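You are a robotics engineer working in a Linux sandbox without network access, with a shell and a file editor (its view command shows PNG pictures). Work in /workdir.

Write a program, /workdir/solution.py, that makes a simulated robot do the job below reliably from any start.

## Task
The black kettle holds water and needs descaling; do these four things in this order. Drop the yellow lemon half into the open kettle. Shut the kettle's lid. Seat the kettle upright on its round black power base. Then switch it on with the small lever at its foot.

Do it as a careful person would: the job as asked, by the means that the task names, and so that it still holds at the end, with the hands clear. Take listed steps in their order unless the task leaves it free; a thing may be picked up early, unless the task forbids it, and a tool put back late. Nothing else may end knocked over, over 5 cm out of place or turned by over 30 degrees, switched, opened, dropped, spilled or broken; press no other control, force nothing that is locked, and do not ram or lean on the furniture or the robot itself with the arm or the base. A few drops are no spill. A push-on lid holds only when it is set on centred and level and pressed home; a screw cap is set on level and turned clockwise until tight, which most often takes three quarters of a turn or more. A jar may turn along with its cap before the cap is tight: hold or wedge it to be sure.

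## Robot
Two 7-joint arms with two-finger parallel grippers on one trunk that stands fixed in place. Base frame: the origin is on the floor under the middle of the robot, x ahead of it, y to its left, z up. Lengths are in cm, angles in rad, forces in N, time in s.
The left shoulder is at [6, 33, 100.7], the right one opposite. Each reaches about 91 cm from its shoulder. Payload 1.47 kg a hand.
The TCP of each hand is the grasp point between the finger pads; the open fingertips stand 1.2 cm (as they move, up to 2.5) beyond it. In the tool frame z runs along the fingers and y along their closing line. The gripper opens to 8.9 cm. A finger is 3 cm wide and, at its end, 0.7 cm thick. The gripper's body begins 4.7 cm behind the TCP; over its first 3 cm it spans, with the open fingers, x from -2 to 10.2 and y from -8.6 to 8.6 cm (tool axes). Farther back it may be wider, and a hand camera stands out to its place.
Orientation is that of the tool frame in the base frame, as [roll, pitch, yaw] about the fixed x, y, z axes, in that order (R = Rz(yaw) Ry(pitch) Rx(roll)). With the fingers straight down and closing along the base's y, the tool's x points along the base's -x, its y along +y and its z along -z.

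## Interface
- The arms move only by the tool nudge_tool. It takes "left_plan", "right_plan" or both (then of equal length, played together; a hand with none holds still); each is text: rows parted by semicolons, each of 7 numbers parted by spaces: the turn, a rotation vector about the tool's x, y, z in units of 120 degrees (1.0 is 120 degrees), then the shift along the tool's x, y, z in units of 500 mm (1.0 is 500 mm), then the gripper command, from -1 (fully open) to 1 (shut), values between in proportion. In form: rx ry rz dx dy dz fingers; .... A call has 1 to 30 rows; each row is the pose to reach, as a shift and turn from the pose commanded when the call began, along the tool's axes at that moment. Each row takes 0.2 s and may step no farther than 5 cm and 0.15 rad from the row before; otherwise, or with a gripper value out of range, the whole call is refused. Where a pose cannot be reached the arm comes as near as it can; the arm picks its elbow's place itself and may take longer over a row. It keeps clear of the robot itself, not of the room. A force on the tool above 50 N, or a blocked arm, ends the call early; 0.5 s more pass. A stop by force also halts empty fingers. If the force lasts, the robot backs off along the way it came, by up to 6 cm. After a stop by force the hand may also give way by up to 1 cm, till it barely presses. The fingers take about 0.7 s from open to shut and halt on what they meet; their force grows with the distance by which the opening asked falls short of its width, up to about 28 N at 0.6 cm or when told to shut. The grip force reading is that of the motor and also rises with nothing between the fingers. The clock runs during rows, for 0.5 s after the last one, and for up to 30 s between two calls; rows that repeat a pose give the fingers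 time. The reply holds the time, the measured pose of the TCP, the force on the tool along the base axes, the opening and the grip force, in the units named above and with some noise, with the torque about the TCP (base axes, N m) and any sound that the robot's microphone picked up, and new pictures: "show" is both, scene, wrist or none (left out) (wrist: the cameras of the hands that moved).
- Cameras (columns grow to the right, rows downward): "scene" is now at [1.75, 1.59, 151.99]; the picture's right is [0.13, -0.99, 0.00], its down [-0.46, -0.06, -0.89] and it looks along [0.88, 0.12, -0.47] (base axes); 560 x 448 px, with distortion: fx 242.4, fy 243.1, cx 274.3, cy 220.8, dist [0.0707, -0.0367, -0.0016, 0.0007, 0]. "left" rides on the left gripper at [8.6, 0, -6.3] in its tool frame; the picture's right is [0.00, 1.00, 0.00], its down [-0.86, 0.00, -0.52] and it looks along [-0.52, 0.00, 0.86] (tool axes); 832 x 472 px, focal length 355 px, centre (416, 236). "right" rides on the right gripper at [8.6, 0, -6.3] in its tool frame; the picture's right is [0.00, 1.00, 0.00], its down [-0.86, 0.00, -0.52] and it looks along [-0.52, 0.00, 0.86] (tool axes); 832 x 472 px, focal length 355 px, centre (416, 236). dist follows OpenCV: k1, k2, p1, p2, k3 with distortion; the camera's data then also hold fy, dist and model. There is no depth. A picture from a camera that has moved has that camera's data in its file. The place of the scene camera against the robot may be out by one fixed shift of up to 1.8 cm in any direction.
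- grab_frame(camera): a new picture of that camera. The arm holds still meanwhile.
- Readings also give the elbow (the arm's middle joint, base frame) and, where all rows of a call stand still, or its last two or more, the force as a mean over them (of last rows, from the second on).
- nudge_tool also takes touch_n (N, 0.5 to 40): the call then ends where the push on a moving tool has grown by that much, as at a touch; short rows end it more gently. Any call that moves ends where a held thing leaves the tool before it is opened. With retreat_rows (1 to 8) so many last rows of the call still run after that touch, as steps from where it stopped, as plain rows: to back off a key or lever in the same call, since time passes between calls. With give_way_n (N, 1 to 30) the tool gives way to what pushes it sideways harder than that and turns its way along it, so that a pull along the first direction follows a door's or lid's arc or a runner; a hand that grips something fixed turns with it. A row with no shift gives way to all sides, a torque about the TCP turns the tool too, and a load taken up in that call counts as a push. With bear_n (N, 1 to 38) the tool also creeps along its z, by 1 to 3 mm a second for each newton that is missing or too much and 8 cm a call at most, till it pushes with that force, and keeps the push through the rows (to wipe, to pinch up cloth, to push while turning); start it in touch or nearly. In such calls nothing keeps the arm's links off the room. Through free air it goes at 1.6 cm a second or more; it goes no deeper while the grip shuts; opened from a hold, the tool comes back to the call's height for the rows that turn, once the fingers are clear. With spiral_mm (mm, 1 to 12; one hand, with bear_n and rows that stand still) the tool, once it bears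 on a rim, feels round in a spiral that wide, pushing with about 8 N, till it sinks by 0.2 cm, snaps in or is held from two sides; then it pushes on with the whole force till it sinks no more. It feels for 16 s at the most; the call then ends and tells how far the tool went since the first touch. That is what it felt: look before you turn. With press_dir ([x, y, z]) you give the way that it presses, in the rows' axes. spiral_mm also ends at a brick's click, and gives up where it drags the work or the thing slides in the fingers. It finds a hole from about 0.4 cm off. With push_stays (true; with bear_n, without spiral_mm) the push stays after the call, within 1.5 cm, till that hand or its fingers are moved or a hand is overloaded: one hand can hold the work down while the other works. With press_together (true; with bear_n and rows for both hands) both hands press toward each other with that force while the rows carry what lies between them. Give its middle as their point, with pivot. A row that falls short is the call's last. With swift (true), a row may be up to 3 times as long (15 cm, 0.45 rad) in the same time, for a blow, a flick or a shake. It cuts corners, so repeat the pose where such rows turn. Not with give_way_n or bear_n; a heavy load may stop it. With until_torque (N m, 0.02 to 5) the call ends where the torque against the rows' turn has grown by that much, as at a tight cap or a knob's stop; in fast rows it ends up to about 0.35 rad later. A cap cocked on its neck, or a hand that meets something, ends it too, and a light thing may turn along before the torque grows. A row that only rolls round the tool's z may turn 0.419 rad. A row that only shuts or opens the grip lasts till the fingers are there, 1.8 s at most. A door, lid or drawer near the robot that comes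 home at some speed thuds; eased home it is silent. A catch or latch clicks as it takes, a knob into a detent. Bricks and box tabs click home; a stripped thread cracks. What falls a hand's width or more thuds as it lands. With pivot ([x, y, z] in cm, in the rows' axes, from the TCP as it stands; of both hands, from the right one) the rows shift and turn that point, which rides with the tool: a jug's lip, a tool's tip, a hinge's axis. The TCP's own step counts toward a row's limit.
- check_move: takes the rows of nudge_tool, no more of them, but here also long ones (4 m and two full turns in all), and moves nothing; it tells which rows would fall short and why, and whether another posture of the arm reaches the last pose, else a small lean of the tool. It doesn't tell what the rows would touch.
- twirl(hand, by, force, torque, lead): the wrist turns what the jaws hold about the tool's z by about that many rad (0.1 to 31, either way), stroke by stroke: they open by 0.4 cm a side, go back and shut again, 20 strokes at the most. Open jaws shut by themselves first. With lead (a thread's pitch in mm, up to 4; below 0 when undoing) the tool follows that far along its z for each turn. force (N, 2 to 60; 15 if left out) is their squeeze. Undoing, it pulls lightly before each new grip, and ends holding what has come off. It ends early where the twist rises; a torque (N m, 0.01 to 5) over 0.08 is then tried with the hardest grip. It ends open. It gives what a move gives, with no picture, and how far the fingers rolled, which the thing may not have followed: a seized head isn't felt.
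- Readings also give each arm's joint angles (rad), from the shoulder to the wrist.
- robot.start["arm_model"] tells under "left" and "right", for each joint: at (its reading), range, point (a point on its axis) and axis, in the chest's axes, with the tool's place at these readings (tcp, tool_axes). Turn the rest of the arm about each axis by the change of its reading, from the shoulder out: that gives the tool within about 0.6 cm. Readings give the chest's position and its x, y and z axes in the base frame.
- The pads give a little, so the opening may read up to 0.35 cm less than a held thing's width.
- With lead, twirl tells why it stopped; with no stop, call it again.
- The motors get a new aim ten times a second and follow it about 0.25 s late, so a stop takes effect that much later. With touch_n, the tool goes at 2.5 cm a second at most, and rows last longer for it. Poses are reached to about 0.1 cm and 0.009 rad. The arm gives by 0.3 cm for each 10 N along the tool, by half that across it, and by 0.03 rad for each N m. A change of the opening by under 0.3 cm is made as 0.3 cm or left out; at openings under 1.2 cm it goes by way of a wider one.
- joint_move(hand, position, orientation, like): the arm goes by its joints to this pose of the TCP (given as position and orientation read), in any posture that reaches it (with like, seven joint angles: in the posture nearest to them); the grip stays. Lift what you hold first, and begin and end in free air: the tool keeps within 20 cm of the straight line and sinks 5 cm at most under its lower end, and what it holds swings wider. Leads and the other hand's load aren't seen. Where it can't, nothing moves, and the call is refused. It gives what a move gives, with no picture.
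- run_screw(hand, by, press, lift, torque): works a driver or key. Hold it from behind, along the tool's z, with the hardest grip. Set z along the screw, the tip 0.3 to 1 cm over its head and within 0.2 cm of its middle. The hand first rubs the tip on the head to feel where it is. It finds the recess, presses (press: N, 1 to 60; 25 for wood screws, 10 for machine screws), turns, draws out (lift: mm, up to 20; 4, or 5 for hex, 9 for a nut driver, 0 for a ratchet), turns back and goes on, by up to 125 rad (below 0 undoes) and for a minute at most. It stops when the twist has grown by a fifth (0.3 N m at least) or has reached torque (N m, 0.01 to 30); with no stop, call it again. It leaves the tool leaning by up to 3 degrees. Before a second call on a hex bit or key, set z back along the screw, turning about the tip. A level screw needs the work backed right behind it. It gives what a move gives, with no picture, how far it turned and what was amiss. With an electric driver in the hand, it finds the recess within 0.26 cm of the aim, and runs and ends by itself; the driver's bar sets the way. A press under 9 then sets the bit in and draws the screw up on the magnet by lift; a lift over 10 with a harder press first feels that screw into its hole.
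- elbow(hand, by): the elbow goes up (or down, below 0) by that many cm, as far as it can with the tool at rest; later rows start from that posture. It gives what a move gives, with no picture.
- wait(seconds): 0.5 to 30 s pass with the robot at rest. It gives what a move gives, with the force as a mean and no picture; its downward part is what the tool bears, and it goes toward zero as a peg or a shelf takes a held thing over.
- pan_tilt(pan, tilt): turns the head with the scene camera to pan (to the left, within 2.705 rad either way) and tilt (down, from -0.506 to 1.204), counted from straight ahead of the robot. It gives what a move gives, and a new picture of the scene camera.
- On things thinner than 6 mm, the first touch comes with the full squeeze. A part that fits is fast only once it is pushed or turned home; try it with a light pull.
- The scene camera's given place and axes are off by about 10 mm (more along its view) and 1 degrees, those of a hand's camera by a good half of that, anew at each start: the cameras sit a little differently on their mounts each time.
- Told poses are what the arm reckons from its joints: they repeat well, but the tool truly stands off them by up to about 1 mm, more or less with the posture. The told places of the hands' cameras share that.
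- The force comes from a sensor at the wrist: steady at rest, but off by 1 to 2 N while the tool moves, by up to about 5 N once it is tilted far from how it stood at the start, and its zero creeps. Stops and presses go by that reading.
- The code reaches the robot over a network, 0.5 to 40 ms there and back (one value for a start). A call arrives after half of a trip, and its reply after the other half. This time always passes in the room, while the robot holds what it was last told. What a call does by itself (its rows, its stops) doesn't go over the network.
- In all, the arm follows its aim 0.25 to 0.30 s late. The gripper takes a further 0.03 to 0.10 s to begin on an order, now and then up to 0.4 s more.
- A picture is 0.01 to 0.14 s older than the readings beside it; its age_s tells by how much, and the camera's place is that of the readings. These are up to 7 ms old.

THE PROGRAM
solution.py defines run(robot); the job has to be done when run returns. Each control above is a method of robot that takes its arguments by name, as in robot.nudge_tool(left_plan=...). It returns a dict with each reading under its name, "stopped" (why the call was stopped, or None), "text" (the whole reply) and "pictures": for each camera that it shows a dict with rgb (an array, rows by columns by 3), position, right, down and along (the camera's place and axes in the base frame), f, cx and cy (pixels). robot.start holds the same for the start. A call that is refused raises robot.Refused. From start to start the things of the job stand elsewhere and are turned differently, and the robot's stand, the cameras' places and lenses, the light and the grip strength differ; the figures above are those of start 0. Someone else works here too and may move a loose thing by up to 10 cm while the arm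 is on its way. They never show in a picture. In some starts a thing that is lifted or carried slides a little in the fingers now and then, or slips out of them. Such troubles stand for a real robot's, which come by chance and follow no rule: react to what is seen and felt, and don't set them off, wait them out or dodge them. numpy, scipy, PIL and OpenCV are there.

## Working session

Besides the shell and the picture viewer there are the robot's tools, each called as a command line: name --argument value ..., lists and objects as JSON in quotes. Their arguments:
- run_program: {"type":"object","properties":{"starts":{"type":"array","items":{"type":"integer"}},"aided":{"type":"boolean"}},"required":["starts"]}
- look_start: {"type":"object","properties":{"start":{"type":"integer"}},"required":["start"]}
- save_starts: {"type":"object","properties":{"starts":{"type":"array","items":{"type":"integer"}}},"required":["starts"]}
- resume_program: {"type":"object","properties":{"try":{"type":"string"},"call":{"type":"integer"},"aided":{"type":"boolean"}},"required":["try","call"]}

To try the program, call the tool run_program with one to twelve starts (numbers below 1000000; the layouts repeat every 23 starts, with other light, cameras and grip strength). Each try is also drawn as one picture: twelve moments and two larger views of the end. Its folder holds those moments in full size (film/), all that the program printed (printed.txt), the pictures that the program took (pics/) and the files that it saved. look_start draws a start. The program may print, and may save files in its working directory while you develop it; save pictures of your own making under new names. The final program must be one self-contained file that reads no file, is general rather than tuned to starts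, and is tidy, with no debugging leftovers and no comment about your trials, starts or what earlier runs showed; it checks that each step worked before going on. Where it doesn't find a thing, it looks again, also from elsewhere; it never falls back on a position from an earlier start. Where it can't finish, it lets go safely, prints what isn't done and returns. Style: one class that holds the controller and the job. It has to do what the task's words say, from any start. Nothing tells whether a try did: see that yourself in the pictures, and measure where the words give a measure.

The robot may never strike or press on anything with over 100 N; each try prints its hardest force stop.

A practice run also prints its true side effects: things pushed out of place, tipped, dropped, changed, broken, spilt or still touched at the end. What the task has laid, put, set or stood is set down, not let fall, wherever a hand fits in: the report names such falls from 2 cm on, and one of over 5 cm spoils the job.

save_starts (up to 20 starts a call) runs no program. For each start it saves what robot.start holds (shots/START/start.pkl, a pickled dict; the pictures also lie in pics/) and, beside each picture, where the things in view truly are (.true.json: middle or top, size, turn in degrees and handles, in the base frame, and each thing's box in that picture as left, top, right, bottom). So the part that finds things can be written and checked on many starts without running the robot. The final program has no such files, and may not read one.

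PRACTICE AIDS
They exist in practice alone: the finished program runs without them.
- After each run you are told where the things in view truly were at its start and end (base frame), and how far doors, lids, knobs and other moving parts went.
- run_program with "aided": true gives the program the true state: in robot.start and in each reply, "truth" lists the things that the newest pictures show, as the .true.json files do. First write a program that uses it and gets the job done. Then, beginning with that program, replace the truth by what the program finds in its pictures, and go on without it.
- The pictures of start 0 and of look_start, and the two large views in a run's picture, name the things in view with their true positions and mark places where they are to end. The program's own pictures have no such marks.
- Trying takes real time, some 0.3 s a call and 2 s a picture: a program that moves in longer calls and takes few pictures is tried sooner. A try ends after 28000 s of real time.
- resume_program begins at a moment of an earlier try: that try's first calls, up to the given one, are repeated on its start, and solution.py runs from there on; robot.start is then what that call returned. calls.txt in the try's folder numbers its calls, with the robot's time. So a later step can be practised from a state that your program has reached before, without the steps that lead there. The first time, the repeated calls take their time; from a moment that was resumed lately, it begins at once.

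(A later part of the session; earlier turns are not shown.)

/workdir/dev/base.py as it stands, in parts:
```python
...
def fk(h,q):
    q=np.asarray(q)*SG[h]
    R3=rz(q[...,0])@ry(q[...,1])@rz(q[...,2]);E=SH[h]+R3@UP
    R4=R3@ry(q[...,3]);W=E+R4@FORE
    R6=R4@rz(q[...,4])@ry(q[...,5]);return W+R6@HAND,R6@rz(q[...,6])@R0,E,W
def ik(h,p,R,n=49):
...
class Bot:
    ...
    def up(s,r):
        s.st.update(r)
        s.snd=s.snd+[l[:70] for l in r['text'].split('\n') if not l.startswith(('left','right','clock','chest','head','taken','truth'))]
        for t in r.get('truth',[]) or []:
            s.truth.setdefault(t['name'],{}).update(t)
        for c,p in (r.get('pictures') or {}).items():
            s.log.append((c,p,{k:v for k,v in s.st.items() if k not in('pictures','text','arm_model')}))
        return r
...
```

run_program --starts '[0,1,2,3,4,5,6,7,8,9,10,11]' --aided true

```text
start 0: the program ran to its end; ended at 19 s after 20 calls; force stops 0; side effects: none; picture: runs/011_start0/film.png
truly, at the start (base frame, cm): lemon half middle [60.2, 29.9, 93.0], turned -132.0 degrees; kettle middle [72.2, -10.4, 100.8], turned -179.0 degrees; kettle lid middle [70.0, -10.5, 116.6], turned to 81.8 degrees (shut 0.0, open 82.0); kettle base top [84.7, 5.9, 92.7], turned -82.0 degrees; kettle switch middle [69.5, -0.8, 93.2], turned to 0.0 degrees (shut 0.0, open 14.0)
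truly, at the end (base frame, cm): lemon half middle [60.2, 29.9, 93.0], turned -132.0 degrees; kettle middle [72.2, -10.4, 100.8], turned -179.0 degrees; kettle lid middle [70.0, -10.5, 116.6], turned to 81.8 degrees (shut 0.0, open 82.0); kettle base top [84.7, 5.9, 92.7], turned -82.0 degrees; kettle switch middle [69.5, -0.8, 93.2], turned to 0.0 degrees (shut 0.0, open 14.0); sponge middle [59.8, 43.0, 92.6]
truly, parts that move: kettle lid turns from 0 (shut) to 82 (open) degrees: 81.8 at the start, 81.8 to 81.8 on the way, 81.8 at the end; kettle switch turns from 0 (shut) to 14 (open) degrees: 0 at the start, 0 to 0 on the way, 0 at the end
off [ 0.1  -0.8  -0.5   2.22  0.85  1.15 -1.3 ] [-0.56 -0.64 -0.17  2.18  1.17  1.51 -1.49]
 t 3.4 p [ 41.91  37.32 128.82] rpy [3.011, -1.268, -0.669] F [-0.1, 0.4, 0.2] M [0.02, 0.01, -0.04] gap 8.88 0.0 q [-0.56 -0.64 -0.17  2.18  1.17  1.51 -1.49]
off [ 0.1  -0.8  -0.5   2.22  0.85  1.15 -1.3 ] [-0.56 -0.64 -0.17  2.18  1.17  1.51 -1.49]
 t 6.5 p [ 41.92 -37.29 128.84] rpy [-3.019, -1.265, 0.679] F [0.0, 0.3, -0.1] M [0.09, 0.03, -0.04] gap 8.88 0.1 q [-0.56 -0.64 -0.17  2.18  1.17  1.51 -1.49]
['lemon half', 'kettle', 'kettle lid', 'kettle base', 'kettle switch', 'sponge', 'used highball glass', 'kettle base cord']

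start 1: the program ran to its end; ended at 15 s after 17 calls; force stops 0; side effects: none; picture: runs/011_start1/film.png
truly, at the start (base frame, cm): lemon half middle [88.7, 30.8, 93.0], turned -8.0 degrees; kettle middle [49.2, 14.5, 100.8], turned -116.0 degrees; kettle lid middle [48.3, 12.5, 116.6], turned to 81.8 degrees (shut 0.0, open 82.0); kettle base top [79.3, -13.0, 92.7], turned -170.0 degrees; kettle switch middle [39.4, 16.6, 93.2], turned to 0.0 degrees (shut 0.0, open 14.0)
truly, at the end (base frame, cm): lemon half middle [88.7, 30.8, 93.0], turned -8.0 degrees; kettle middle [49.2, 14.5, 100.8], turned -116.0 degrees; kettle lid middle [48.3, 12.5, 116.6], turned to 81.8 degrees (shut 0.0, open 82.0); kettle base top [79.3, -13.0, 92.7], turned -170.0 degrees; kettle switch middle [39.4, 16.6, 93.2], turned to 0.0 degrees (shut 0.0, open 14.0); kettle base plug middle [80.2, -24.0, 108.0], turned -135.0 degrees
truly, parts that move: kettle lid turns from 0 (shut) to 82 (open) degrees: 81.8 at the start, 81.8 to 81.8 on the way, 81.8 at the end; kettle switch turns from 0 (shut) to 14 (open) degrees: 0 at the start, 0 to 0 on the way, 0 at the end
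off [ 0.1  -0.8  -0.5   2.22  0.85  1.15 -1.3 ] [-0.56 -0.64 -0.17  2.18  1.17  1.51 -1.49]
 t 3.4 p [ 41.9   37.23 128.77] rpy [3.014, -1.265, -0.675] F [0.0, 0.2, 0.3] M [0.02, 0.01, -0.04] gap 8.89 0.0 q [-0.56 -0.64 -0.17  2.18  1.17  1.51 -1.49]
off [ 0.1  -0.8  -0.5   2.22  0.85  1.15 -1.3 ] [-0.56 -0.64 -0.17  2.19  1.17  1.5  -1.49]
 t 6.6 p [ 41.89 -37.24 128.8 ] rpy [-3.023, -1.272, 0.679] F [0.1, 0.2, 0.0] M [-0.02, 0.01, -0.01] gap 8.89 0.0 q [-0.56 -0.64 -0.17  2.19  1.17  1.5  -1.49]
['lemon half', 'kettle', 'kettle lid', 'kettle base', 'kettle switch', 'kettle base plug']

start 2: the program ran to its end; ended at 15 s after 17 calls; force stops 0; side effects: none; picture: runs/011_start2/film.png
truly, at the start (base frame, cm): lemon half middle [57.4, 25.4, 93.0], turned 171.0 degrees; kettle middle [58.5, 7.2, 100.8], turned -94.0 degrees; kettle lid middle [58.4, 5.1, 116.6], turned to 81.8 degrees (shut 0.0, open 82.0); kettle base top [79.2, -0.8, 92.7], turned 92.0 degrees; kettle switch middle [48.7, 5.6, 93.2], turned to 0.0 degrees (shut 0.0, open 14.0)
truly, at the end (base frame, cm): lemon half middle [57.4, 25.4, 93.0], turned 171.0 degrees; kettle middle [58.5, 7.2, 100.8], turned -94.0 degrees; kettle lid middle [58.4, 5.1, 116.6], turned to 81.8 degrees (shut 0.0, open 82.0); kettle base top [79.2, -0.8, 92.7], turned 92.0 degrees; kettle switch middle [48.7, 5.6, 93.2], turned to 0.0 degrees (shut 0.0, open 14.0); sponge middle [59.8, 43.0, 92.6]; kettle base middle [79.2, -0.8, 92.1], turned -178.0 degrees
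truly, parts that move: kettle lid turns from 0 (shut) to 82 (open) degrees: 81.8 at the start, 81.8 to 81.8 on the way, 81.8 at the end; kettle switch turns from 0 (shut) to 14 (open) degrees: 0 at the start, 0 to 0 on the way, 0 at the end
off [ 0.1  -0.8  -0.5   2.22  0.85  1.15 -1.3 ] [-0.56 -0.64 -0.16  2.18  1.17  1.51 -1.49]
 t 3.3 p [ 41.93  37.31 128.83] rpy [3.012, -1.267, -0.669] F [-0.1, 0.1, -0.2] M [-0.05, 0.0, 0.08] gap 8.89 0.1 q [-0.56 -0.64 -0.16  2.18  1.17  1.51 -1.49]
off [ 0.1  -0.8  -0.5   2.22  0.85  1.15 -1.3 ] [-0.56 -0.64 -0.17  2.18  1.17  1.51 -1.49]
 t 6.5 p [ 41.9  -37.31 128.87] rpy [-3.016, -1.269, 0.672] F [-1.2, -0.1, 1.1] M [-0.13, 0.05, -0.12] gap 8.89 0.0 q [-0.56 -0.64 -0.17  2.18  1.17  1.51 -1.49]
['lemon half', 'kettle', 'kettle lid', 'kettle base', 'kettle switch', 'sponge']

start 3: the program ran to its end; ended at 15 s after 17 calls; force stops 0; side effects: none; picture: runs/011_start3/film.png
truly, at the start (base frame, cm): lemon half middle [57.0, 22.1, 93.0], turned 32.0 degrees; kettle middle [60.7, 3.6, 100.8], turned 82.0 degrees; kettle lid middle [60.9, 5.7, 116.6], turned to 81.8 degrees (shut 0.0, open 82.0); kettle base top [87.7, 13.5, 92.7], turned 173.0 degrees
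truly, at the end (base frame, cm): lemon half middle [57.0, 22.1, 93.0], turned 32.0 degrees; kettle middle [60.7, 3.6, 100.8], turned 82.0 degrees; kettle lid middle [60.9, 5.7, 116.6], turned to 81.8 degrees (shut 0.0, open 82.0); kettle base top [87.7, 13.5, 92.7], turned 173.0 degrees; kettle switch middle [70.6, 4.6, 93.2], turned to 0.0 degrees (shut 0.0, open 14.0); sponge middle [59.8, 38.0, 92.6]
truly, parts that move: kettle lid turns from 0 (shut) to 82 (open) degrees: 81.8 at the start, 81.8 to 81.8 on the way, 81.8 at the end; kettle switch turns from 0 (shut) to 14 (open) degrees: 0 at the start, 0 to 0 on the way, 0 at the end
off [ 0.1  -0.8  -0.5   2.22  0.85  1.15 -1.3 ] [-0.56 -0.63 -0.17  2.18  1.17  1.51 -1.49]
 t 3.4 p [ 41.97  37.32 128.78] rpy [3.004, -1.265, -0.662] F [0.8, -1.0, -1.5] M [-0.13, -0.14, 0.01] gap 8.9 0.0 q [-0.56 -0.63 -0.17  2.18  1.17  1.51 -1.49]
off [ 0.1  -0.8  -0.5   2.22  0.85  1.15 -1.3 ] [-0.56 -0.64 -0.17  2.18  1.17  1.51 -1.49]
 t 6.6 p [ 41.85 -37.28 128.79] rpy [-3.0, -1.269, 0.66] F [0.0, 0.3, 0.1] M [-0.1, 0.05, -0.01] gap 8.9 0.1 q [-0.56 -0.64 -0.17  2.18  1.17  1.51 -1.49]
['lemon half', 'kettle', 'kettle lid', 'kettle base', 'sponge', 'kettle switch']

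start 4: the program ran to its end; ended at 17 s after 18 calls; force stops 0; side effects: none; picture: runs/011_start4/film.png
truly, at the start (base frame, cm): lemon half middle [73.2, 9.8, 93.0], turned 54.0 degrees; kettle middle [64.0, -13.4, 100.8], turned -130.0 degrees; kettle lid middle [62.6, -15.1, 116.6], turned to 81.8 degrees (shut 0.0, open 82.0); kettle base top [94.5, 19.7, 92.7], turned -174.0 degrees; kettle switch middle [55.0, -9.1, 93.2], turned to 0.0 degrees (shut 0.0, open 14.0)
truly, at the end (base frame, cm): lemon half middle [73.2, 9.8, 93.0], turned 54.0 degrees; kettle middle [64.0, -13.4, 100.8], turned -130.0 degrees; kettle lid middle [62.6, -15.1, 116.6], turned to 81.8 degrees (shut 0.0, open 82.0); kettle base top [94.5, 19.7, 92.7], turned -174.0 degrees; kettle switch middle [55.0, -9.1, 93.2], turned to 0.0 degrees (shut 0.0, open 14.0); sponge middle [59.8, 38.0, 92.6]
truly, parts that move: kettle lid turns from 0 (shut) to 82 (open) degrees: 81.8 at the start, 81.8 to 81.8 on the way, 81.8 at the end; kettle switch turns from 0 (shut) to 14 (open) degrees: 0 at the start, 0 to 0 on the way, 0 at the end
off [ 0.1  -0.8  -0.5   2.22  0.85  1.15 -1.3 ] [-0.56 -0.64 -0.17  2.18  1.18  1.51 -1.49]
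 t 3.3 p [ 41.89  37.24 128.81] rpy [3.021, -1.273, -0.681] F [0.0, 0.0, -0.5] M [-0.15, -0.01, 0.07] gap 8.88 0.0 q [-0.56 -0.64 -0.17  2.18  1.18  1.51 -1.49]
off [ 0.1  -0.8  -0.5   2.22  0.85  1.15 -1.3 ] [-0.56 -0.64 -0.17  2.18  1.18  1.51 -1.49]
 t 6.6 p [ 41.87 -37.3  128.86] rpy [-3.018, -1.276, 0.675] F [1.2, -1.7, -0.5] M [0.14, 0.02, 0.26] gap 8.88 0.0 q [-0.56 -0.64 -0.17  2.18  1.18  1.51 -1.49]
['lemon half', 'kettle', 'kettle lid', 'kettle base', 'kettle switch', 'sponge']

start 5: the program ran to its end; ended at 24 s after 22 calls; force stops 0; side effects: none; picture: runs/011_start5/film.png
truly, at the start (base frame, cm): lemon half middle [71.3, 42.4, 93.0], turned -127.0 degrees; kettle middle [57.7, -12.1, 100.8], turned 89.0 degrees; kettle lid middle [57.7, -9.9, 116.6], turned to 81.8 degrees (shut 0.0, open 82.0); kettle base top [84.7, 0.9, 92.7], turned -101.0 degrees; kettle switch middle [67.4, -9.9, 93.2], turned to 0.0 degrees (shut 0.0, open 14.0)
truly, at the end (base frame, cm): lemon half middle [71.3, 42.4, 93.0], turned -127.0 degrees; kettle middle [57.7, -12.1, 100.8], turned 89.0 degrees; kettle lid middle [57.7, -9.9, 116.6], turned to 81.8 degrees (shut 0.0, open 82.0); kettle base top [84.7, 0.9, 92.7], turned -101.0 degrees; kettle switch middle [67.4, -9.9, 93.2], turned to 0.0 degrees (shut 0.0, open 14.0); sponge middle [59.8, 38.0, 92.6]
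truly, parts that move: kettle lid turns from 0 (shut) to 82 (open) degrees: 81.8 at the start, 81.8 to 81.8 on the way, 81.8 at the end; kettle switch turns from 0 (shut) to 14 (open) degrees: 0 at the start, 0 to 0 on the way, 0 at the end
 t 8.7 p [ 41.85  37.25 128.77] rpy [3.011, -1.271, -0.672] F [0.6, -2.5, -0.7] M [0.05, -0.03, 0.17] gap 8.88 0.0 q [ 0.11 -0.81 -0.5   2.22  0.85  1.15 -1.3 ]
off [ 0.1  -0.8  -0.5   2.22  0.85  1.15 -1.3 ] [-0.56 -0.64 -0.17  2.18  1.17  1.51 -1.49]
 t 12.1 p [ 41.85 -37.27 128.86] rpy [-3.005, -1.27, 0.663] F [-0.2, 0.5, -0.1] M [0.03, 0.02, -0.07] gap 8.88 0.1 q [-0.56 -0.64 -0.17  2.18  1.17  1.51 -1.49]
['lemon half', 'kettle', 'kettle lid', 'kettle base', 'kettle switch', 'sponge']

start 6: the program ran to its end; ended at 14 s after 16 calls; force stops 0; side effects: none; picture: runs/011_start6/film.png
truly, at the start (base frame, cm): lemon half middle [58.8, 35.2, 93.0], turned 110.0 degrees; kettle middle [52.8, 8.5, 100.8], turned -5.0 degrees; kettle lid middle [55.0, 8.4, 116.6], turned to 81.8 degrees (shut 0.0, open 82.0); kettle base top [73.3, -16.6, 92.7], turned 98.0 degrees; kettle switch middle [54.3, -1.3, 93.2], turned to 0.0 degrees (shut 0.0, open 14.0)
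truly, at the end (base frame, cm): lemon half middle [58.8, 35.2, 93.0], turned 110.0 degrees; kettle middle [52.8, 8.5, 100.8], turned -5.0 degrees; kettle lid middle [55.0, 8.4, 116.6], turned to 81.8 degrees (shut 0.0, open 82.0); kettle base top [73.3, -16.6, 92.7], turned 98.0 degrees; kettle switch middle [54.3, -1.3, 93.2], turned to 0.0 degrees (shut 0.0, open 14.0); kettle base plug middle [80.2, -24.0, 108.0], turned -135.0 degrees
truly, parts that move: kettle lid turns from 0 (shut) to 82 (open) degrees: 81.8 at the start, 81.8 to 81.8 on the way, 81.8 at the end; kettle switch turns from 0 (shut) to 14 (open) degrees: 0 at the start, 0 to 0 on the way, 0 at the end
off [ 0.1  -0.8  -0.5   2.22  0.85  1.15 -1.3 ] [-0.56 -0.63 -0.16  2.17  1.17  1.51 -1.49]
 t 3.4 p [ 41.95  37.28 128.83] rpy [3.007, -1.267, -0.667] F [0.8, 0.0, -0.7] M [-0.12, -0.04, -0.08] gap 8.87 0.1 q [-0.56 -0.63 -0.16  2.17  1.17  1.51 -1.49]
off [ 0.1  -0.8  -0.5   2.22  0.85  1.15 -1.3 ] [-0.56 -0.64 -0.17  2.18  1.17  1.51 -1.5 ]
 t 6.8 p [ 41.92 -37.28 128.79] rpy [-3.026, -1.272, 0.684] F [0.5, 0.1, 0.0] M [-0.01, 0.03, 0.05] gap 8.87 0.0 q [-0.56 -0.64 -0.17  2.18  1.17  1.51 -1.5 ]
['lemon half', 'kettle', 'kettle lid', 'kettle base', 'kettle switch', 'kettle base cord', 'kettle base plug']

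start 7: the program ran to its end; ended at 24 s after 23 calls; force stops 0; side effects: none; picture: runs/011_start7/film.png
truly, at the start (base frame, cm): lemon half middle [79.1, 23.7, 93.0], turned 87.0 degrees; kettle middle [80.9, -17.7, 100.8], turned 8.0 degrees; kettle lid middle [83.0, -17.3, 116.6], turned to 81.8 degrees (shut 0.0, open 82.0); kettle base top [70.1, 5.5, 92.7], turned 166.0 degrees; kettle switch middle [84.6, -26.9, 93.2], turned to 0.0 degrees (shut 0.0, open 14.0)
truly, at the end (base frame, cm): lemon half middle [79.1, 23.7, 93.0], turned 87.0 degrees; kettle middle [80.9, -17.7, 100.8], turned 8.0 degrees; kettle lid middle [83.0, -17.3, 116.6], turned to 81.8 degrees (shut 0.0, open 82.0); kettle base top [70.1, 5.5, 92.7], turned 166.0 degrees; kettle switch middle [84.6, -26.9, 93.2], turned to 0.0 degrees (shut 0.0, open 14.0); sponge middle [59.8, 38.0, 92.6]
truly, parts that move: kettle lid turns from 0 (shut) to 82 (open) degrees: 81.8 at the start, 81.8 to 81.8 on the way, 81.8 at the end; kettle switch turns from 0 (shut) to 14 (open) degrees: 0 at the start, 0 to 0 on the way, 0 at the end
 t 8.9 p [ 41.85  37.2  128.83] rpy [3.018, -1.272, -0.677] F [-1.2, 0.4, 0.0] M [-0.01, -0.05, 0.1] gap 8.89 0.0 q [ 0.1  -0.81 -0.5   2.22  0.85  1.15 -1.3 ]
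off [ 0.1  -0.8  -0.5   2.22  0.85  1.15 -1.3 ] [-0.56 -0.64 -0.17  2.18  1.17  1.51 -1.49]
 t 12.2 p [ 41.85 -37.27 128.83] rpy [-3.016, -1.27, 0.677] F [-0.1, 0.0, 0.2] M [-0.01, 0.01, 0.0] gap 8.89 0.1 q [-0.56 -0.64 -0.17  2.18  1.17  1.51 -1.49]
['lemon half', 'kettle', 'kettle lid', 'kettle base', 'kettle switch', 'sponge', 'used highball glass', 'kettle base cord', 'kettle base plug']

start 8: the program ran to its end; ended at 17 s after 17 calls; force stops 0; side effects: none; picture: runs/011_start8/film.png
truly, at the start (base frame, cm): lemon half middle [69.3, 29.3, 93.0], turned -55.0 degrees; kettle middle [60.4, -1.6, 100.8], turned -90.0 degrees; kettle lid middle [60.4, -3.7, 116.6], turned to 81.8 degrees (shut 0.0, open 82.0); kettle base top [89.6, -16.5, 92.7], turned -53.0 degrees; kettle switch middle [50.7, -4.0, 93.2], turned to 0.0 degrees (shut 0.0, open 14.0)
truly, at the end (base frame, cm): lemon half middle [69.3, 29.3, 93.0], turned -55.0 degrees; kettle middle [60.4, -1.6, 100.8], turned -90.0 degrees; kettle lid middle [60.4, -3.7, 116.6], turned to 81.8 degrees (shut 0.0, open 82.0); kettle base top [89.6, -16.5, 92.7], turned -53.0 degrees; kettle switch middle [50.7, -4.0, 93.2], turned to 0.0 degrees (shut 0.0, open 14.0); sponge middle [59.8, 33.0, 92.6]
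truly, parts that move: kettle lid turns from 0 (shut) to 82 (open) degrees: 81.8 at the start, 81.8 to 81.8 on the way, 81.8 at the end; kettle switch turns from 0 (shut) to 14 (open) degrees: 0 at the start, 0 to 0 on the way, 0 at the end
off [ 0.1  -0.8  -0.5   2.22  0.85  1.15 -1.3 ] [-0.56 -0.64 -0.17  2.18  1.17  1.51 -1.49]
 t 3.2 p [ 41.94  37.28 128.82] rpy [3.006, -1.271, -0.665] F [2.6, -4.1, 3.4] M [0.54, 0.45, 0.14] gap 8.87 0.1 q [-0.56 -0.64 -0.17  2.18  1.17  1.51 -1.49]
off [ 0.1  -0.8  -0.5   2.22  0.85  1.15 -1.3 ] [-0.56 -0.64 -0.17  2.18  1.17  1.51 -1.49]
 t 6.4 p [ 41.88 -37.3  128.83] rpy [-3.006, -1.269, 0.663] F [-0.1, -0.1, 0.0] M [0.0, -0.01, 0.01] gap 8.87 0.1 q [-0.56 -0.64 -0.17  2.18  1.17  1.51 -1.49]
['lemon half', 'kettle', 'kettle lid', 'kettle base', 'kettle switch', 'sponge']

start 9: the program ran to its end; ended at 18 s after 19 calls; force stops 0; side effects: none; picture: runs/011_start9/film.png
truly, at the start (base frame, cm): lemon half middle [56.9, 17.2, 93.0], turned -55.0 degrees; kettle middle [78.9, -19.3, 100.8], turned -66.0 degrees; kettle lid middle [79.8, -21.3, 116.6], turned to 81.8 degrees (shut 0.0, open 82.0); kettle base top [86.2, 9.0, 92.7], turned 176.0 degrees; kettle switch middle [71.0, -25.4, 93.2], turned to 0.0 degrees (shut 0.0, open 14.0)
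truly, at the end (base frame, cm): lemon half middle [56.9, 17.2, 93.0], turned -55.0 degrees; kettle middle [78.9, -19.3, 100.8], turned -66.0 degrees; kettle lid middle [79.8, -21.3, 116.6], turned to 81.8 degrees (shut 0.0, open 82.0); kettle base top [86.2, 9.0, 92.7], turned 176.0 degrees; kettle switch middle [71.0, -25.4, 93.2], turned to 0.0 degrees (shut 0.0, open 14.0); sponge middle [64.8, 33.0, 92.6]
truly, parts that move: kettle lid turns from 0 (shut) to 82 (open) degrees: 81.8 at the start, 81.8 to 81.8 on the way, 81.8 at the end; kettle switch turns from 0 (shut) to 14 (open) degrees: 0 at the start, 0 to 0 on the way, 0 at the end
off [ 0.1  -0.8  -0.5   2.22  0.85  1.15 -1.3 ] [-0.56 -0.64 -0.16  2.18  1.18  1.51 -1.49]
 t 3.3 p [ 41.94  37.29 128.81] rpy [3.009, -1.27, -0.667] F [-1.0, -2.7, 0.6] M [0.13, 0.05, 0.39] gap 8.88 0.1 q [-0.56 -0.64 -0.16  2.18  1.18  1.51 -1.49]
off [ 0.1  -0.8  -0.5   2.22  0.85  1.15 -1.3 ] [-0.56 -0.63 -0.17  2.18  1.17  1.51 -1.49]
 t 6.6 p [ 41.95 -37.29 128.83] rpy [-3.016, -1.269, 0.675] F [-0.3, -0.2, -0.1] M [0.01, -0.01, -0.02] gap 8.88 0.0 q [-0.56 -0.63 -0.17  2.18  1.17  1.51 -1.49]
['lemon half', 'kettle', 'kettle lid', 'kettle base', 'kettle switch', 'sponge', 'used highball glass']

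start 10: the program ran to its end; ended at 17 s after 18 calls; force stops 0; side effects: none; picture: runs/011_start10/film.png
truly, at the start (base frame, cm): lemon half middle [93.7, 21.4, 93.0], turned -3.0 degrees; kettle middle [64.5, 8.5, 100.8], turned -137.0 degrees; kettle lid middle [63.0, 7.0, 116.6], turned to 81.8 degrees (shut 0.0, open 82.0); kettle base top [90.2, -20.8, 92.7], turned 60.0 degrees; kettle switch middle [56.2, 13.9, 93.2], turned to 0.0 degrees (shut 0.0, open 14.0)
truly, at the end (base frame, cm): lemon half middle [93.7, 21.4, 93.0], turned -3.0 degrees; kettle middle [64.5, 8.5, 100.8], turned -137.0 degrees; kettle lid middle [63.0, 7.0, 116.6], turned to 81.8 degrees (shut 0.0, open 82.0); kettle base top [90.2, -20.8, 92.7], turned 60.0 degrees; kettle switch middle [56.2, 13.9, 93.2], turned to 0.0 degrees (shut 0.0, open 14.0)
truly, parts that move: kettle lid turns from 0 (shut) to 82 (open) degrees: 81.8 at the start, 81.8 to 81.8 on the way, 81.8 at the end; kettle switch turns from 0 (shut) to 14 (open) degrees: 0 at the start, 0 to 0 on the way, 0 at the end
off [ 0.1  -0.8  -0.5   2.22  0.85  1.15 -1.3 ] [-0.56 -0.64 -0.16  2.18  1.17  1.51 -1.49]
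 t 3.5 p [ 41.86  37.29 128.84] rpy [3.019, -1.267, -0.677] F [-0.2, 0.0, 0.4] M [0.06, -0.06, -0.01] gap 8.88 0.1 q [-0.56 -0.64 -0.16  2.18  1.17  1.51 -1.49]
off [ 0.1  -0.8  -0.5   2.22  0.85  1.15 -1.3 ] [-0.56 -0.64 -0.16  2.18  1.17  1.51 -1.49]
 t 6.7 p [ 41.88 -37.27 128.8 ] rpy [-3.025, -1.265, 0.684] F [1.6, 1.2, 2.4] M [-0.3, 0.32, 0.06] gap 8.88 0.1 q [-0.56 -0.64 -0.16  2.18  1.17  1.51 -1.49]
['lemon half', 'kettle', 'kettle lid', 'kettle base', 'kettle switch']

start 11: the program ran to its end; ended at 18 s after 18 calls; force stops 0; side effects: none; picture: runs/011_start11/film.png
truly, at the start (base frame, cm): lemon half middle [69.4, 8.3, 93.0], turned 90.0 degrees; kettle middle [59.3, -10.3, 100.8], turned 96.0 degrees; kettle lid middle [59.0, -8.1, 116.6], turned to 81.8 degrees (shut 0.0, open 82.0); kettle switch middle [68.6, -6.9, 93.2], turned to 0.0 degrees (shut 0.0, open 14.0)
truly, at the end (base frame, cm): lemon half middle [69.4, 8.3, 93.0], turned 90.0 degrees; kettle middle [59.3, -10.3, 100.8], turned 96.0 degrees; kettle lid middle [59.0, -8.1, 116.6], turned to 81.8 degrees (shut 0.0, open 82.0); kettle base top [81.2, -12.6, 92.7], turned 178.0 degrees; kettle switch middle [68.6, -6.9, 93.2], turned to 0.0 degrees (shut 0.0, open 14.0); sponge middle [64.8, 38.0, 92.6]
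truly, parts that move: kettle lid turns from 0 (shut) to 82 (open) degrees: 81.8 at the start, 81.8 to 81.8 on the way, 81.8 at the end; kettle switch turns from 0 (shut) to 14 (open) degrees: 0 at the start, 0 to 0 on the way, 0 at the end
off [ 0.1  -0.8  -0.5   2.22  0.85  1.15 -1.3 ] [-0.56 -0.64 -0.16  2.18  1.17  1.51 -1.49]
 t 3.3 p [ 41.91  37.28 128.86] rpy [3.014, -1.267, -0.672] F [-0.1, 0.0, 0.1] M [0.0, 0.0, -0.01] gap 8.88 0.0 q [-0.56 -0.64 -0.16  2.18  1.17  1.51 -1.49]
off [ 0.1  -0.8  -0.5   2.22  0.85  1.15 -1.3 ] [-0.56 -0.63 -0.16  2.17  1.17  1.51 -1.49]
 t 6.7 p [ 41.87 -37.25 128.89] rpy [-3.01, -1.267, 0.672] F [-0.5, -0.2, 0.8] M [-0.07, 0.04, -0.08] gap 8.88 0.1 q [-0.56 -0.63 -0.16  2.17  1.17  1.51 -1.49]
['lemon half', 'kettle', 'kettle lid', 'kettle switch', 'sponge', 'kettle base']
```

```bash
cd /workdir && cat > dev/e10.py <<'EOF'
REST = np.array([0.1, -0.8, -0.5, 2.22, 0.85, 1.15, -1.3])
def run(robot):
    b=Bot(robot);h='right'
    def go(q,tag=''):
        p,R,_,_=fk(h,q);q0=b.q(h);t=b.st['clock']
        try:
            r=b.up(robot.joint_move(hand=h,position=[float(v) for v in p],orientation=Rot.from_matrix(R).as_euler('xyz').tolist(),like=[float(v) for v in q]))
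            print(tag,'like',q,'got',b.q(h),'dev %.2f leg %.2f t %.1f'%(np.abs(b.q(h)-q).max(),np.abs(q-q0).max(),b.st['clock']-t),b.snd[-1:] if 0 else '')
        except robot.Refused as e: print(tag,'refused',q,e)
    q0=b.q(h)
    for f in(.25,.5,.75,1,1,1): go(q0+(REST-q0)*f,'a')
    p,R,_,_=fk(h,REST);Q=ik(h,p,R,73);Q=Q[(Q[:,5]>0)&(Q[:,1]<0)&(np.abs(Q[:,0])<1.3)&(Q[:,1]>-1.2)];Q=Q[np.argsort(Q[:,0])]
    for q in list(Q)+list(Q[::-2]): go(q,'b')
    q=np.array([0,.1,0,1.4,.5,.9,-.5]);q0=b.q(h)
    for f in(.33,.66,1): go(q0+(q-q0)*f,'c')
    p,R,_,_=fk(h,q);Q=ik(h,p,R,49);Q=Q[(fk(h,Q)[2][:,2]>118)]
    for i in range(14):
        d=np.abs(Q-b.q(h)).max(1);d[d<.12]=9;j=d.argmin();go(Q[j],'d');Q=np.delete(Q,j,0)
EOF
cat dev/base.py dev/e10.py > solution.py
```

```text
(no output)
```

run_program --starts '[3]' --aided true

```text
start 3: the program ran to its end; ended at 49 s after 38 calls; force stops 0; side effects: none; picture: runs/012_start3/film.png
truly, at the start (base frame, cm): lemon half middle [57.0, 22.1, 93.0], turned 32.0 degrees; kettle middle [60.7, 3.6, 100.8], turned 82.0 degrees; kettle lid middle [60.9, 5.7, 116.6], turned to 81.8 degrees (shut 0.0, open 82.0); kettle base top [87.7, 13.5, 92.7], turned 173.0 degrees
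truly, at the end (base frame, cm): lemon half middle [57.0, 22.1, 93.0], turned 32.0 degrees; kettle middle [60.7, 3.6, 100.8], turned 82.0 degrees; kettle lid middle [60.9, 5.7, 116.6], turned to 81.8 degrees (shut 0.0, open 82.0); kettle base top [87.7, 13.5, 92.7], turned 173.0 degrees; kettle switch middle [70.6, 4.6, 93.2], turned to 0.0 degrees (shut 0.0, open 14.0)
truly, parts that move: kettle lid turns from 0 (shut) to 82 (open) degrees: 81.8 at the start, 81.8 to 81.8 on the way, 81.8 at the end; kettle switch turns from 0 (shut) to 14 (open) degrees: 0 at the start, 0 to 0 on the way, 0 at the end
] dev 0.34 leg 0.34 t 0.8 
b like [ 0.36 -0.93 -0.6   2.25  0.63  1.   -1.15] got [ 0.36 -0.93 -0.6   2.25  0.64  1.   -1.15] dev 0.01 leg 0.13 t 0.9 
b like [ 0.08 -0.79 -0.49  2.22  0.87  1.16 -1.31] got [ 0.09 -0.8  -0.49  2.22  0.86  1.16 -1.31] dev 0.01 leg 0.28 t 1.1 
b like [-0.47 -0.65 -0.21  2.18  1.14  1.47 -1.48] got [-0.44 -0.65 -0.23  2.19  1.13  1.45 -1.47] dev 0.04 leg 0.56 t 1.4 
c like [-0.29 -0.41 -0.16  1.93  0.92  1.27 -1.15] got [-0.31 -0.41 -0.14  1.93  0.93  1.27 -1.15] dev 0.02 leg 0.32 t 1.9 
c like [-0.15 -0.16 -0.08  1.67  0.71  1.09 -0.83] got [-0.14 -0.15 -0.08  1.67  0.71  1.09 -0.83] dev 0.01 leg 0.32 t 1.9 
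c like [ 0.   0.1  0.   1.4  0.5  0.9 -0.5] got [-0.04  0.1   0.05  1.4   0.5   0.9  -0.5 ] dev 0.05 leg 0.33 t 1.1 
d like [-0.94  0.18  1.07  1.41  0.25  0.85 -0.37] got [-0.89  0.17  1.01  1.41  0.28  0.85 -0.38] dev 0.06 leg 1.02 t 2.0 
d like [-1.12  0.3   1.36  1.42  0.03  0.83 -0.25] got [-1.11  0.28  1.33  1.42  0.06  0.83 -0.26] dev 0.03 leg 0.35 t 1.2 
d like [-1.17  0.42  1.52  1.42 -0.19  0.84 -0.12] got [-1.17  0.39  1.5   1.42 -0.16  0.84 -0.14] dev 0.03 leg 0.25 t 1.1 
d like [-1.16  0.55  1.63  1.41 -0.42  0.88  0.  ] got [-1.16  0.52  1.61  1.41 -0.38  0.87 -0.02] dev 0.04 leg 0.26 t 1.0 
d like [-1.12  0.7   1.76  1.39 -0.67  0.96  0.12] got [-1.13  0.67  1.73  1.39 -0.62  0.94  0.1 ] dev 0.05 leg 0.29 t 1.0 
d like [-1.04  0.9   1.92  1.36 -0.99  1.11  0.25] got [-1.06  0.86  1.89  1.36 -0.92  1.07  0.22] dev 0.06 leg 0.36 t 1.1 
d like [-2.22 -0.19  2.07  1.38  0.75  0.99 -0.61] got [-2.16 -0.22  1.98  1.37  0.8   1.01 -0.63] dev 0.09 leg 1.67 t 2.7 
d like [-2.03 -0.42  1.62  1.35  1.09  1.17 -0.74] got [-2.03 -0.41  1.63  1.35  1.09  1.16 -0.73] dev 0.01 leg 0.36 t 1.2 
d like [-0.1   0.1   0.11  1.4   0.48  0.9  -0.49] got [-0.08  0.1   0.09  1.4   0.49  0.89 -0.5 ] dev 0.02 leg 1.93 t 2.9 
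d like [ 0.92  0.19 -1.07  1.38  0.75  0.99 -0.61] got [ 0.86  0.18 -0.99  1.38  0.72  0.98 -0.6 ] dev 0.08 leg 1.16 t 2.0 
d like [ 1.11  0.42 -1.52  1.35  1.09  1.17 -0.74] got [ 1.1   0.38 -1.46  1.35  1.03  1.13 -0.72] dev 0.06 leg 0.53 t 1.3 
d like [ 2.02 -0.3  -1.78  1.42  0.03  0.83 -0.25] got [ 2.   -0.33 -1.74  1.42 -0.02  0.83 -0.22] dev 0.04 leg 1.00 t 2.0 
d like [ 1.97 -0.42 -1.62  1.42 -0.19  0.84 -0.12] got [ 1.97 -0.42 -1.62  1.42 -0.2   0.84 -0.12] dev 0.01 leg 0.18 t 0.9 
d like [ 1.98 -0.55 -1.51  1.41 -0.42  0.88  0.  ] got [ 1.98 -0.53 -1.52  1.41 -0.39  0.87 -0.01] dev 0.03 leg 0.22 t 1.0
```

```bash
cd /workdir; cat runs/012_start3/printed.txt
```

```text
a like [ 0.54 -0.36 -0.1   1.5   0.22  1.86 -2.14] got [ 0.56 -0.37 -0.11  1.5   0.21  1.86 -2.13] dev 0.02 leg 0.28 t 1.1 
a like [ 0.39 -0.51 -0.23  1.74  0.43  1.62 -1.86] got [ 0.38 -0.51 -0.23  1.74  0.43  1.63 -1.87] dev 0.01 leg 0.27 t 1.1 
a like [ 0.25 -0.66 -0.37  1.98  0.64  1.39 -1.58] got [ 0.22 -0.65 -0.36  1.98  0.65  1.39 -1.59] dev 0.02 leg 0.29 t 1.1 
a like [ 0.1  -0.8  -0.5   2.22  0.85  1.15 -1.3 ] got [-0.56 -0.64 -0.16  2.18  1.18  1.51 -1.49] dev 0.66 leg 0.29 t 1.6 
a like [ 0.1  -0.8  -0.5   2.22  0.85  1.15 -1.3 ] got [ 0.11 -0.8  -0.5   2.22  0.84  1.15 -1.29] dev 0.01 leg 0.66 t 1.6 
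a like [ 0.1  -0.8  -0.5   2.22  0.85  1.15 -1.3 ] got [ 0.11 -0.8  -0.5   2.22  0.84  1.15 -1.29] dev 0.01 leg 0.01 t 0.7 
b like [-1.02 -0.62  0.1   2.16  1.33  1.75 -1.56] got [-0.95 -0.62  0.06  2.17  1.31  1.71 -1.55] dev 0.07 leg 1.13 t 2.0 
b like [-0.47 -0.65 -0.21  2.18  1.14  1.47 -1.48] got [-0.43 -0.65 -0.24  2.18  1.13  1.45 -1.47] dev 0.04 leg 0.48 t 1.3 
b like [-0.15 -0.71 -0.39  2.2   1.    1.29 -1.39] got [-0.12 -0.72 -0.4   2.2   0.98  1.28 -1.39] dev 0.02 leg 0.29 t 1.2 
b like [ 0.08 -0.79 -0.49  2.22  0.87  1.16 -1.31] got [ 0.08 -0.79 -0.5   2.22  0.86  1.16 -1.31] dev 0.01 leg 0.20 t 1.0 
b like [ 0.24 -0.86 -0.56  2.23  0.75  1.07 -1.23] got [ 0.23 -0.86 -0.55  2.23  0.76  1.08 -1.24] dev 0.01 leg 0.15 t 0.9 
b like [ 0.36 -0.93 -0.6   2.25  0.63  1.   -1.15] got [ 0.36 -0.93 -0.6   2.25  0.63  1.   -1.15] dev 0.00 leg 0.14 t 1.0 
b like [ 0.47 -0.99 -0.64  2.26  0.52  0.94 -1.07] got [ 0.24 -0.86 -0.56  2.23  0.75  1.07 -1.23] dev 0.23 leg 0.11 t 0.9 
b like [ 0.55 -1.05 -0.66  2.27  0.41  0.9  -0.98] got [ 0.24 -0.86 -0.56  2.23  0.75  1.07 -1.23] dev 0.34 leg 0.34 t 0.8 
b like [ 0.63 -1.11 -0.68  2.27  0.3   0.87 -0.9 ] got [ 0.24 -0.86 -0.56  2.23  0.75  1.07 -1.23] dev 0.45 leg 0.45 t 0.8 
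b like [ 0.7  -1.17 -0.7   2.28  0.19  0.85 -0.82] got [ 0.24 -0.86 -0.56  2.23  0.75  1.07 -1.23] dev 0.56 leg 0.56 t 0.7 
b like [ 0.7  -1.17 -0.7   2.28  0.19  0.85 -0.82] got [ 0.24 -0.86 -0.56  2.23  0.75  1.07 -1.23] dev 0.56 leg 0.56 t 0.8 
b like [ 0.55 -1.05 -0.66  2.27  0.41  0.9  -0.98] got [ 0.24 -0.86 -0.56  2.23  0.75  1.07 -1.23] dev 0.34 leg 0.34 t 0.8 
b like [ 0.36 -0.93 -0.6   2.25  0.63  1.   -1.15] got [ 0.36 -0.93 -0.6   2.25  0.64  1.   -1.15] dev 0.01 leg 0.13 t 0.9 
b like [ 0.08 -0.79 -0.49  2.22  0.87  1.16 -1.31] got [ 0.09 -0.8  -0.49  2.22  0.86  1.16 -1.31] dev 0.01 leg 0.28 t 1.1 
b like [-0.47 -0.65 -0.21  2.18  1.14  1.47 -1.48] got [-0.44 -0.65 -0.23  2.19  1.13  1.45 -1.47] dev 0.04 leg 0.56 t 1.4 
c like [-0.29 -0.41 -0.16  1.93  0.92  1.27 -1.15] got [-0.31 -0.41 -0.14  1.93  0.93  1.27 -1.15] dev 0.02 leg 0.32 t 1.9 
c like [-0.15 -0.16 -0.08  1.67  0.71  1.09 -0.83] got [-0.14 -0.15 -0.08  1.67  0.71  1.09 -0.83] dev 0.01 leg 0.32 t 1.9 
c like [ 0.   0.1  0.   1.4  0.5  0.9 -0.5] got [-0.04  0.1   0.05  1.4   0.5   0.9  -0.5 ] dev 0.05 leg 0.33 t 1.1 
d like [-0.94  0.18  1.07  1.41  0.25  0.85 -0.37] got [-0.89  0.17  1.01  1.41  0.28  0.85 -0.38] dev 0.06 leg 1.02 t 2.0 
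d like [-1.12  0.3   1.36  1.42  0.03  0.83 -0.25] got [-1.11  0.28  1.33  1.42  0.06  0.83 -0.26] dev 0.03 leg 0.35 t 1.2 
d like [-1.17  0.42  1.52  1.42 -0.19  0.84 -0.12] got [-1.17  0.39  1.5   1.42 -0.16  0.84 -0.14] dev 0.03 leg 0.25 t 1.1 
d like [-1.16  0.55  1.63  1.41 -0.42  0.88  0.  ] got [-1.16  0.52  1.61  1.41 -0.38  0.87 -0.02] dev 0.04 leg 0.26 t 1.0 
d like [-1.12  0.7   1.76  1.39 -0.67  0.96  0.12] got [-1.13  0.67  1.73  1.39 -0.62  0.94  0.1 ] dev 0.05 leg 0.29 t 1.0 
d like [-1.04  0.9   1.92  1.36 -0.99  1.11  0.25] got [-1.06  0.86  1.89  1.36 -0.92  1.07  0.22] dev 0.06 leg 0.36 t 1.1 
d like [-2.22 -0.19  2.07  1.38  0.75  0.99 -0.61] got [-2.16 -0.22  1.98  1.37  0.8   1.01 -0.63] dev 0.09 leg 1.67 t 2.7 
d like [-2.03 -0.42  1.62  1.35  1.09  1.17 -0.74] got [-2.03 -0.41  1.63  1.35  1.09  1.16 -0.73] dev 0.01 leg 0.36 t 1.2 
d like [-0.1   0.1   0.11  1.4   0.48  0.9  -0.49] got [-0.08  0.1   0.09  1.4   0.49  0.89 -0.5 ] dev 0.02 leg 1.93 t 2.9 
d like [ 0.92  0.19 -1.07  1.38  0.75  0.99 -0.61] got [ 0.86  0.18 -0.99  1.38  0.72  0.98 -0.6 ] dev 0.08 leg 1.16 t 2.0 
d like [ 1.11  0.42 -1.52  1.35  1.09  1.17 -0.74] got [ 1.1   0.38 -1.46  1.35  1.03  1.13 -0.72] dev 0.06 leg 0.53 t 1.3 
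d like [ 2.02 -0.3  -1.78  1.42  0.03  0.83 -0.25] got [ 2.   -0.33 -1.74  1.42 -0.02  0.83 -0.22] dev 0.04 leg 1.00 t 2.0 
d like [ 1.97 -0.42 -1.62  1.42 -0.19  0.84 -0.12] got [ 1.97 -0.42 -1.62  1.42 -0.2   0.84 -0.12] dev 0.01 leg 0.18 t 0.9 
d like [ 1.98 -0.55 -1.51  1.41 -0.42  0.88  0.  ] got [ 1.98 -0.53 -1.52  1.41 -0.39  0.87 -0.01] dev 0.03 leg 0.22 t 1.0 
```

```bash
cd /workdir && ls runs/011_start7/pics runs/011_start7 && python3 - <<'EOF'
import pickle,numpy as np,cv2
rows=[]
for s in (1,7,9,11):
    L=pickle.load(open(f'runs/011_start{s}/log.pkl','rb'));print([c for c,_,_ in L])
    ims=[cv2.resize(p['rgb'],None,fx=448/p['rgb'].shape[0],fy=448/p['rgb'].shape[0]) for c,p,_ in L[3:6]]
    rows.append(np.hstack(ims))
im=np.vstack(rows);cv2.imwrite('pics/m.png',(255*(im[...,::-1]/255.)**.7).astype('uint8'))
T=pickle.load(open('runs/011_start7/truth.pkl','rb'))
for k,v in T.items():print(k,v)
for s in (0,9):print(pickle.load(open(f'runs/011_start{s}/truth.pkl','rb'))['used highball glass'])
EOF
```

```text
runs/011_start7:
calls.txt
film
film.png
log.pkl
pics
printed.txt
solution.py
truth.pkl

runs/011_start7/pics:
000_left.json
000_left.png
000_right.json
000_right.png
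000_scene.json
000_scene.png
011_scene.json
011_scene.png
012_left.json
012_left.png
013_right.json
013_right.png
016_left.json
016_left.png
018_left.json
018_left.png
024_right.json
024_right.png
027_right.json
027_right.png
['scene', 'right', 'left', 'scene', 'left', 'right', 'left', 'right']
['scene', 'right', 'left', 'scene', 'left', 'right', 'left', 'right']
['scene', 'right', 'left', 'scene', 'left', 'right', 'left', 'right']
['scene', 'right', 'left', 'scene', 'left', 'right', 'left', 'right']
lemon half {'name': 'lemon half', 'centre': [79.1, 23.7, 93.0], 'size': [5.8, 5.5, 4.1], 'yaw': 87.0, 'tilt': 0, 'foot_top_z': [91.0, 95.1]}
kettle {'name': 'kettle', 'centre': [80.9, -17.7, 100.8], 'size': [21.9, 15.6, 19.6], 'yaw': 8.0, 'tilt': 0, 'foot_top_z': [91.0, 110.6], 'handles': [[90.2, -16.4, 102.3]]}
kettle lid {'name': 'kettle lid', 'centre': [83.0, -17.3, 116.6], 'handles': [[85.1, -17.1, 118.6]], 'moves': 'turns', 'axis': [-0.14, 0.99, 0.0], 'pivot': [83.9, -17.3, 110.9], 'now': 81.8, 'shut_open': [0.0, 82.0]}
kettle base {'name': 'kettle base', 'top': [70.1, 5.5, 92.7], 'size': [2.0, 2.0], 'yaw': 166.0, 'centre': [70.1, 5.5, 92.1], 'tilt': 0, 'foot_top_z': [91.0, 93.3]}
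kettle switch {'name': 'kettle switch', 'centre': [84.6, -26.9, 93.2], 'handles': [[84.9, -27.3, 93.6]], 'moves': 'turns', 'axis': [0.79, 0.61, 0.0], 'pivot': [82.2, -23.8, 93.2], 'now': 0.0, 'shut_open': [0.0, 14.0]}
sponge {'name': 'sponge', 'centre': [59.8, 38.0, 92.6], 'corners': [[62.0, 33.0, 91.3], [63.5, 41.9, 91.3], [57.6, 42.9, 92.7], [56.1, 34.1, 93.9]], 'top_z': 94.2}
used highball glass {'name': 'used highball glass', 'centre': [85.0, 35.0, 98.5], 'size': [6.8, 6.8, 15.0], 'yaw': 180.0, 'tilt': 0, 'foot_top_z': [91.0, 106.0]}
kettle base cord {'name': 'kettle base cord', 'centre': [94.3, -2.2, 95.5], 'corners': [[107.6, -5.2, 105.0], [107.5, -5.0, 104.3], [78.7, 3.4, 91.8], [79.1, 2.0, 91.6]], 'top_z': 105.0}
kettle base plug {'name': 'kettle base plug', 'centre': [108.7, -5.2, 108.0], 'size': [3.6, 4.0, 4.3], 'yaw': -90.0, 'tilt': 90, 'foot_top_z': [106.0, 110.0]}
{'name': 'used highball glass', 'centre': [85.0, 40.0, 98.5], 'size': [6.8, 6.8, 15.0], 'yaw': 180.0, 'tilt': 0, 'foot_top_z': [91.0, 106.0]}
{'name': 'used highball glass', 'centre': [90.0, 30.0, 98.5], 'size': [6.8, 6.8, 15.0], 'yaw': 180.0, 'tilt': 0, 'foot_top_z': [91.0, 106.0]}
```

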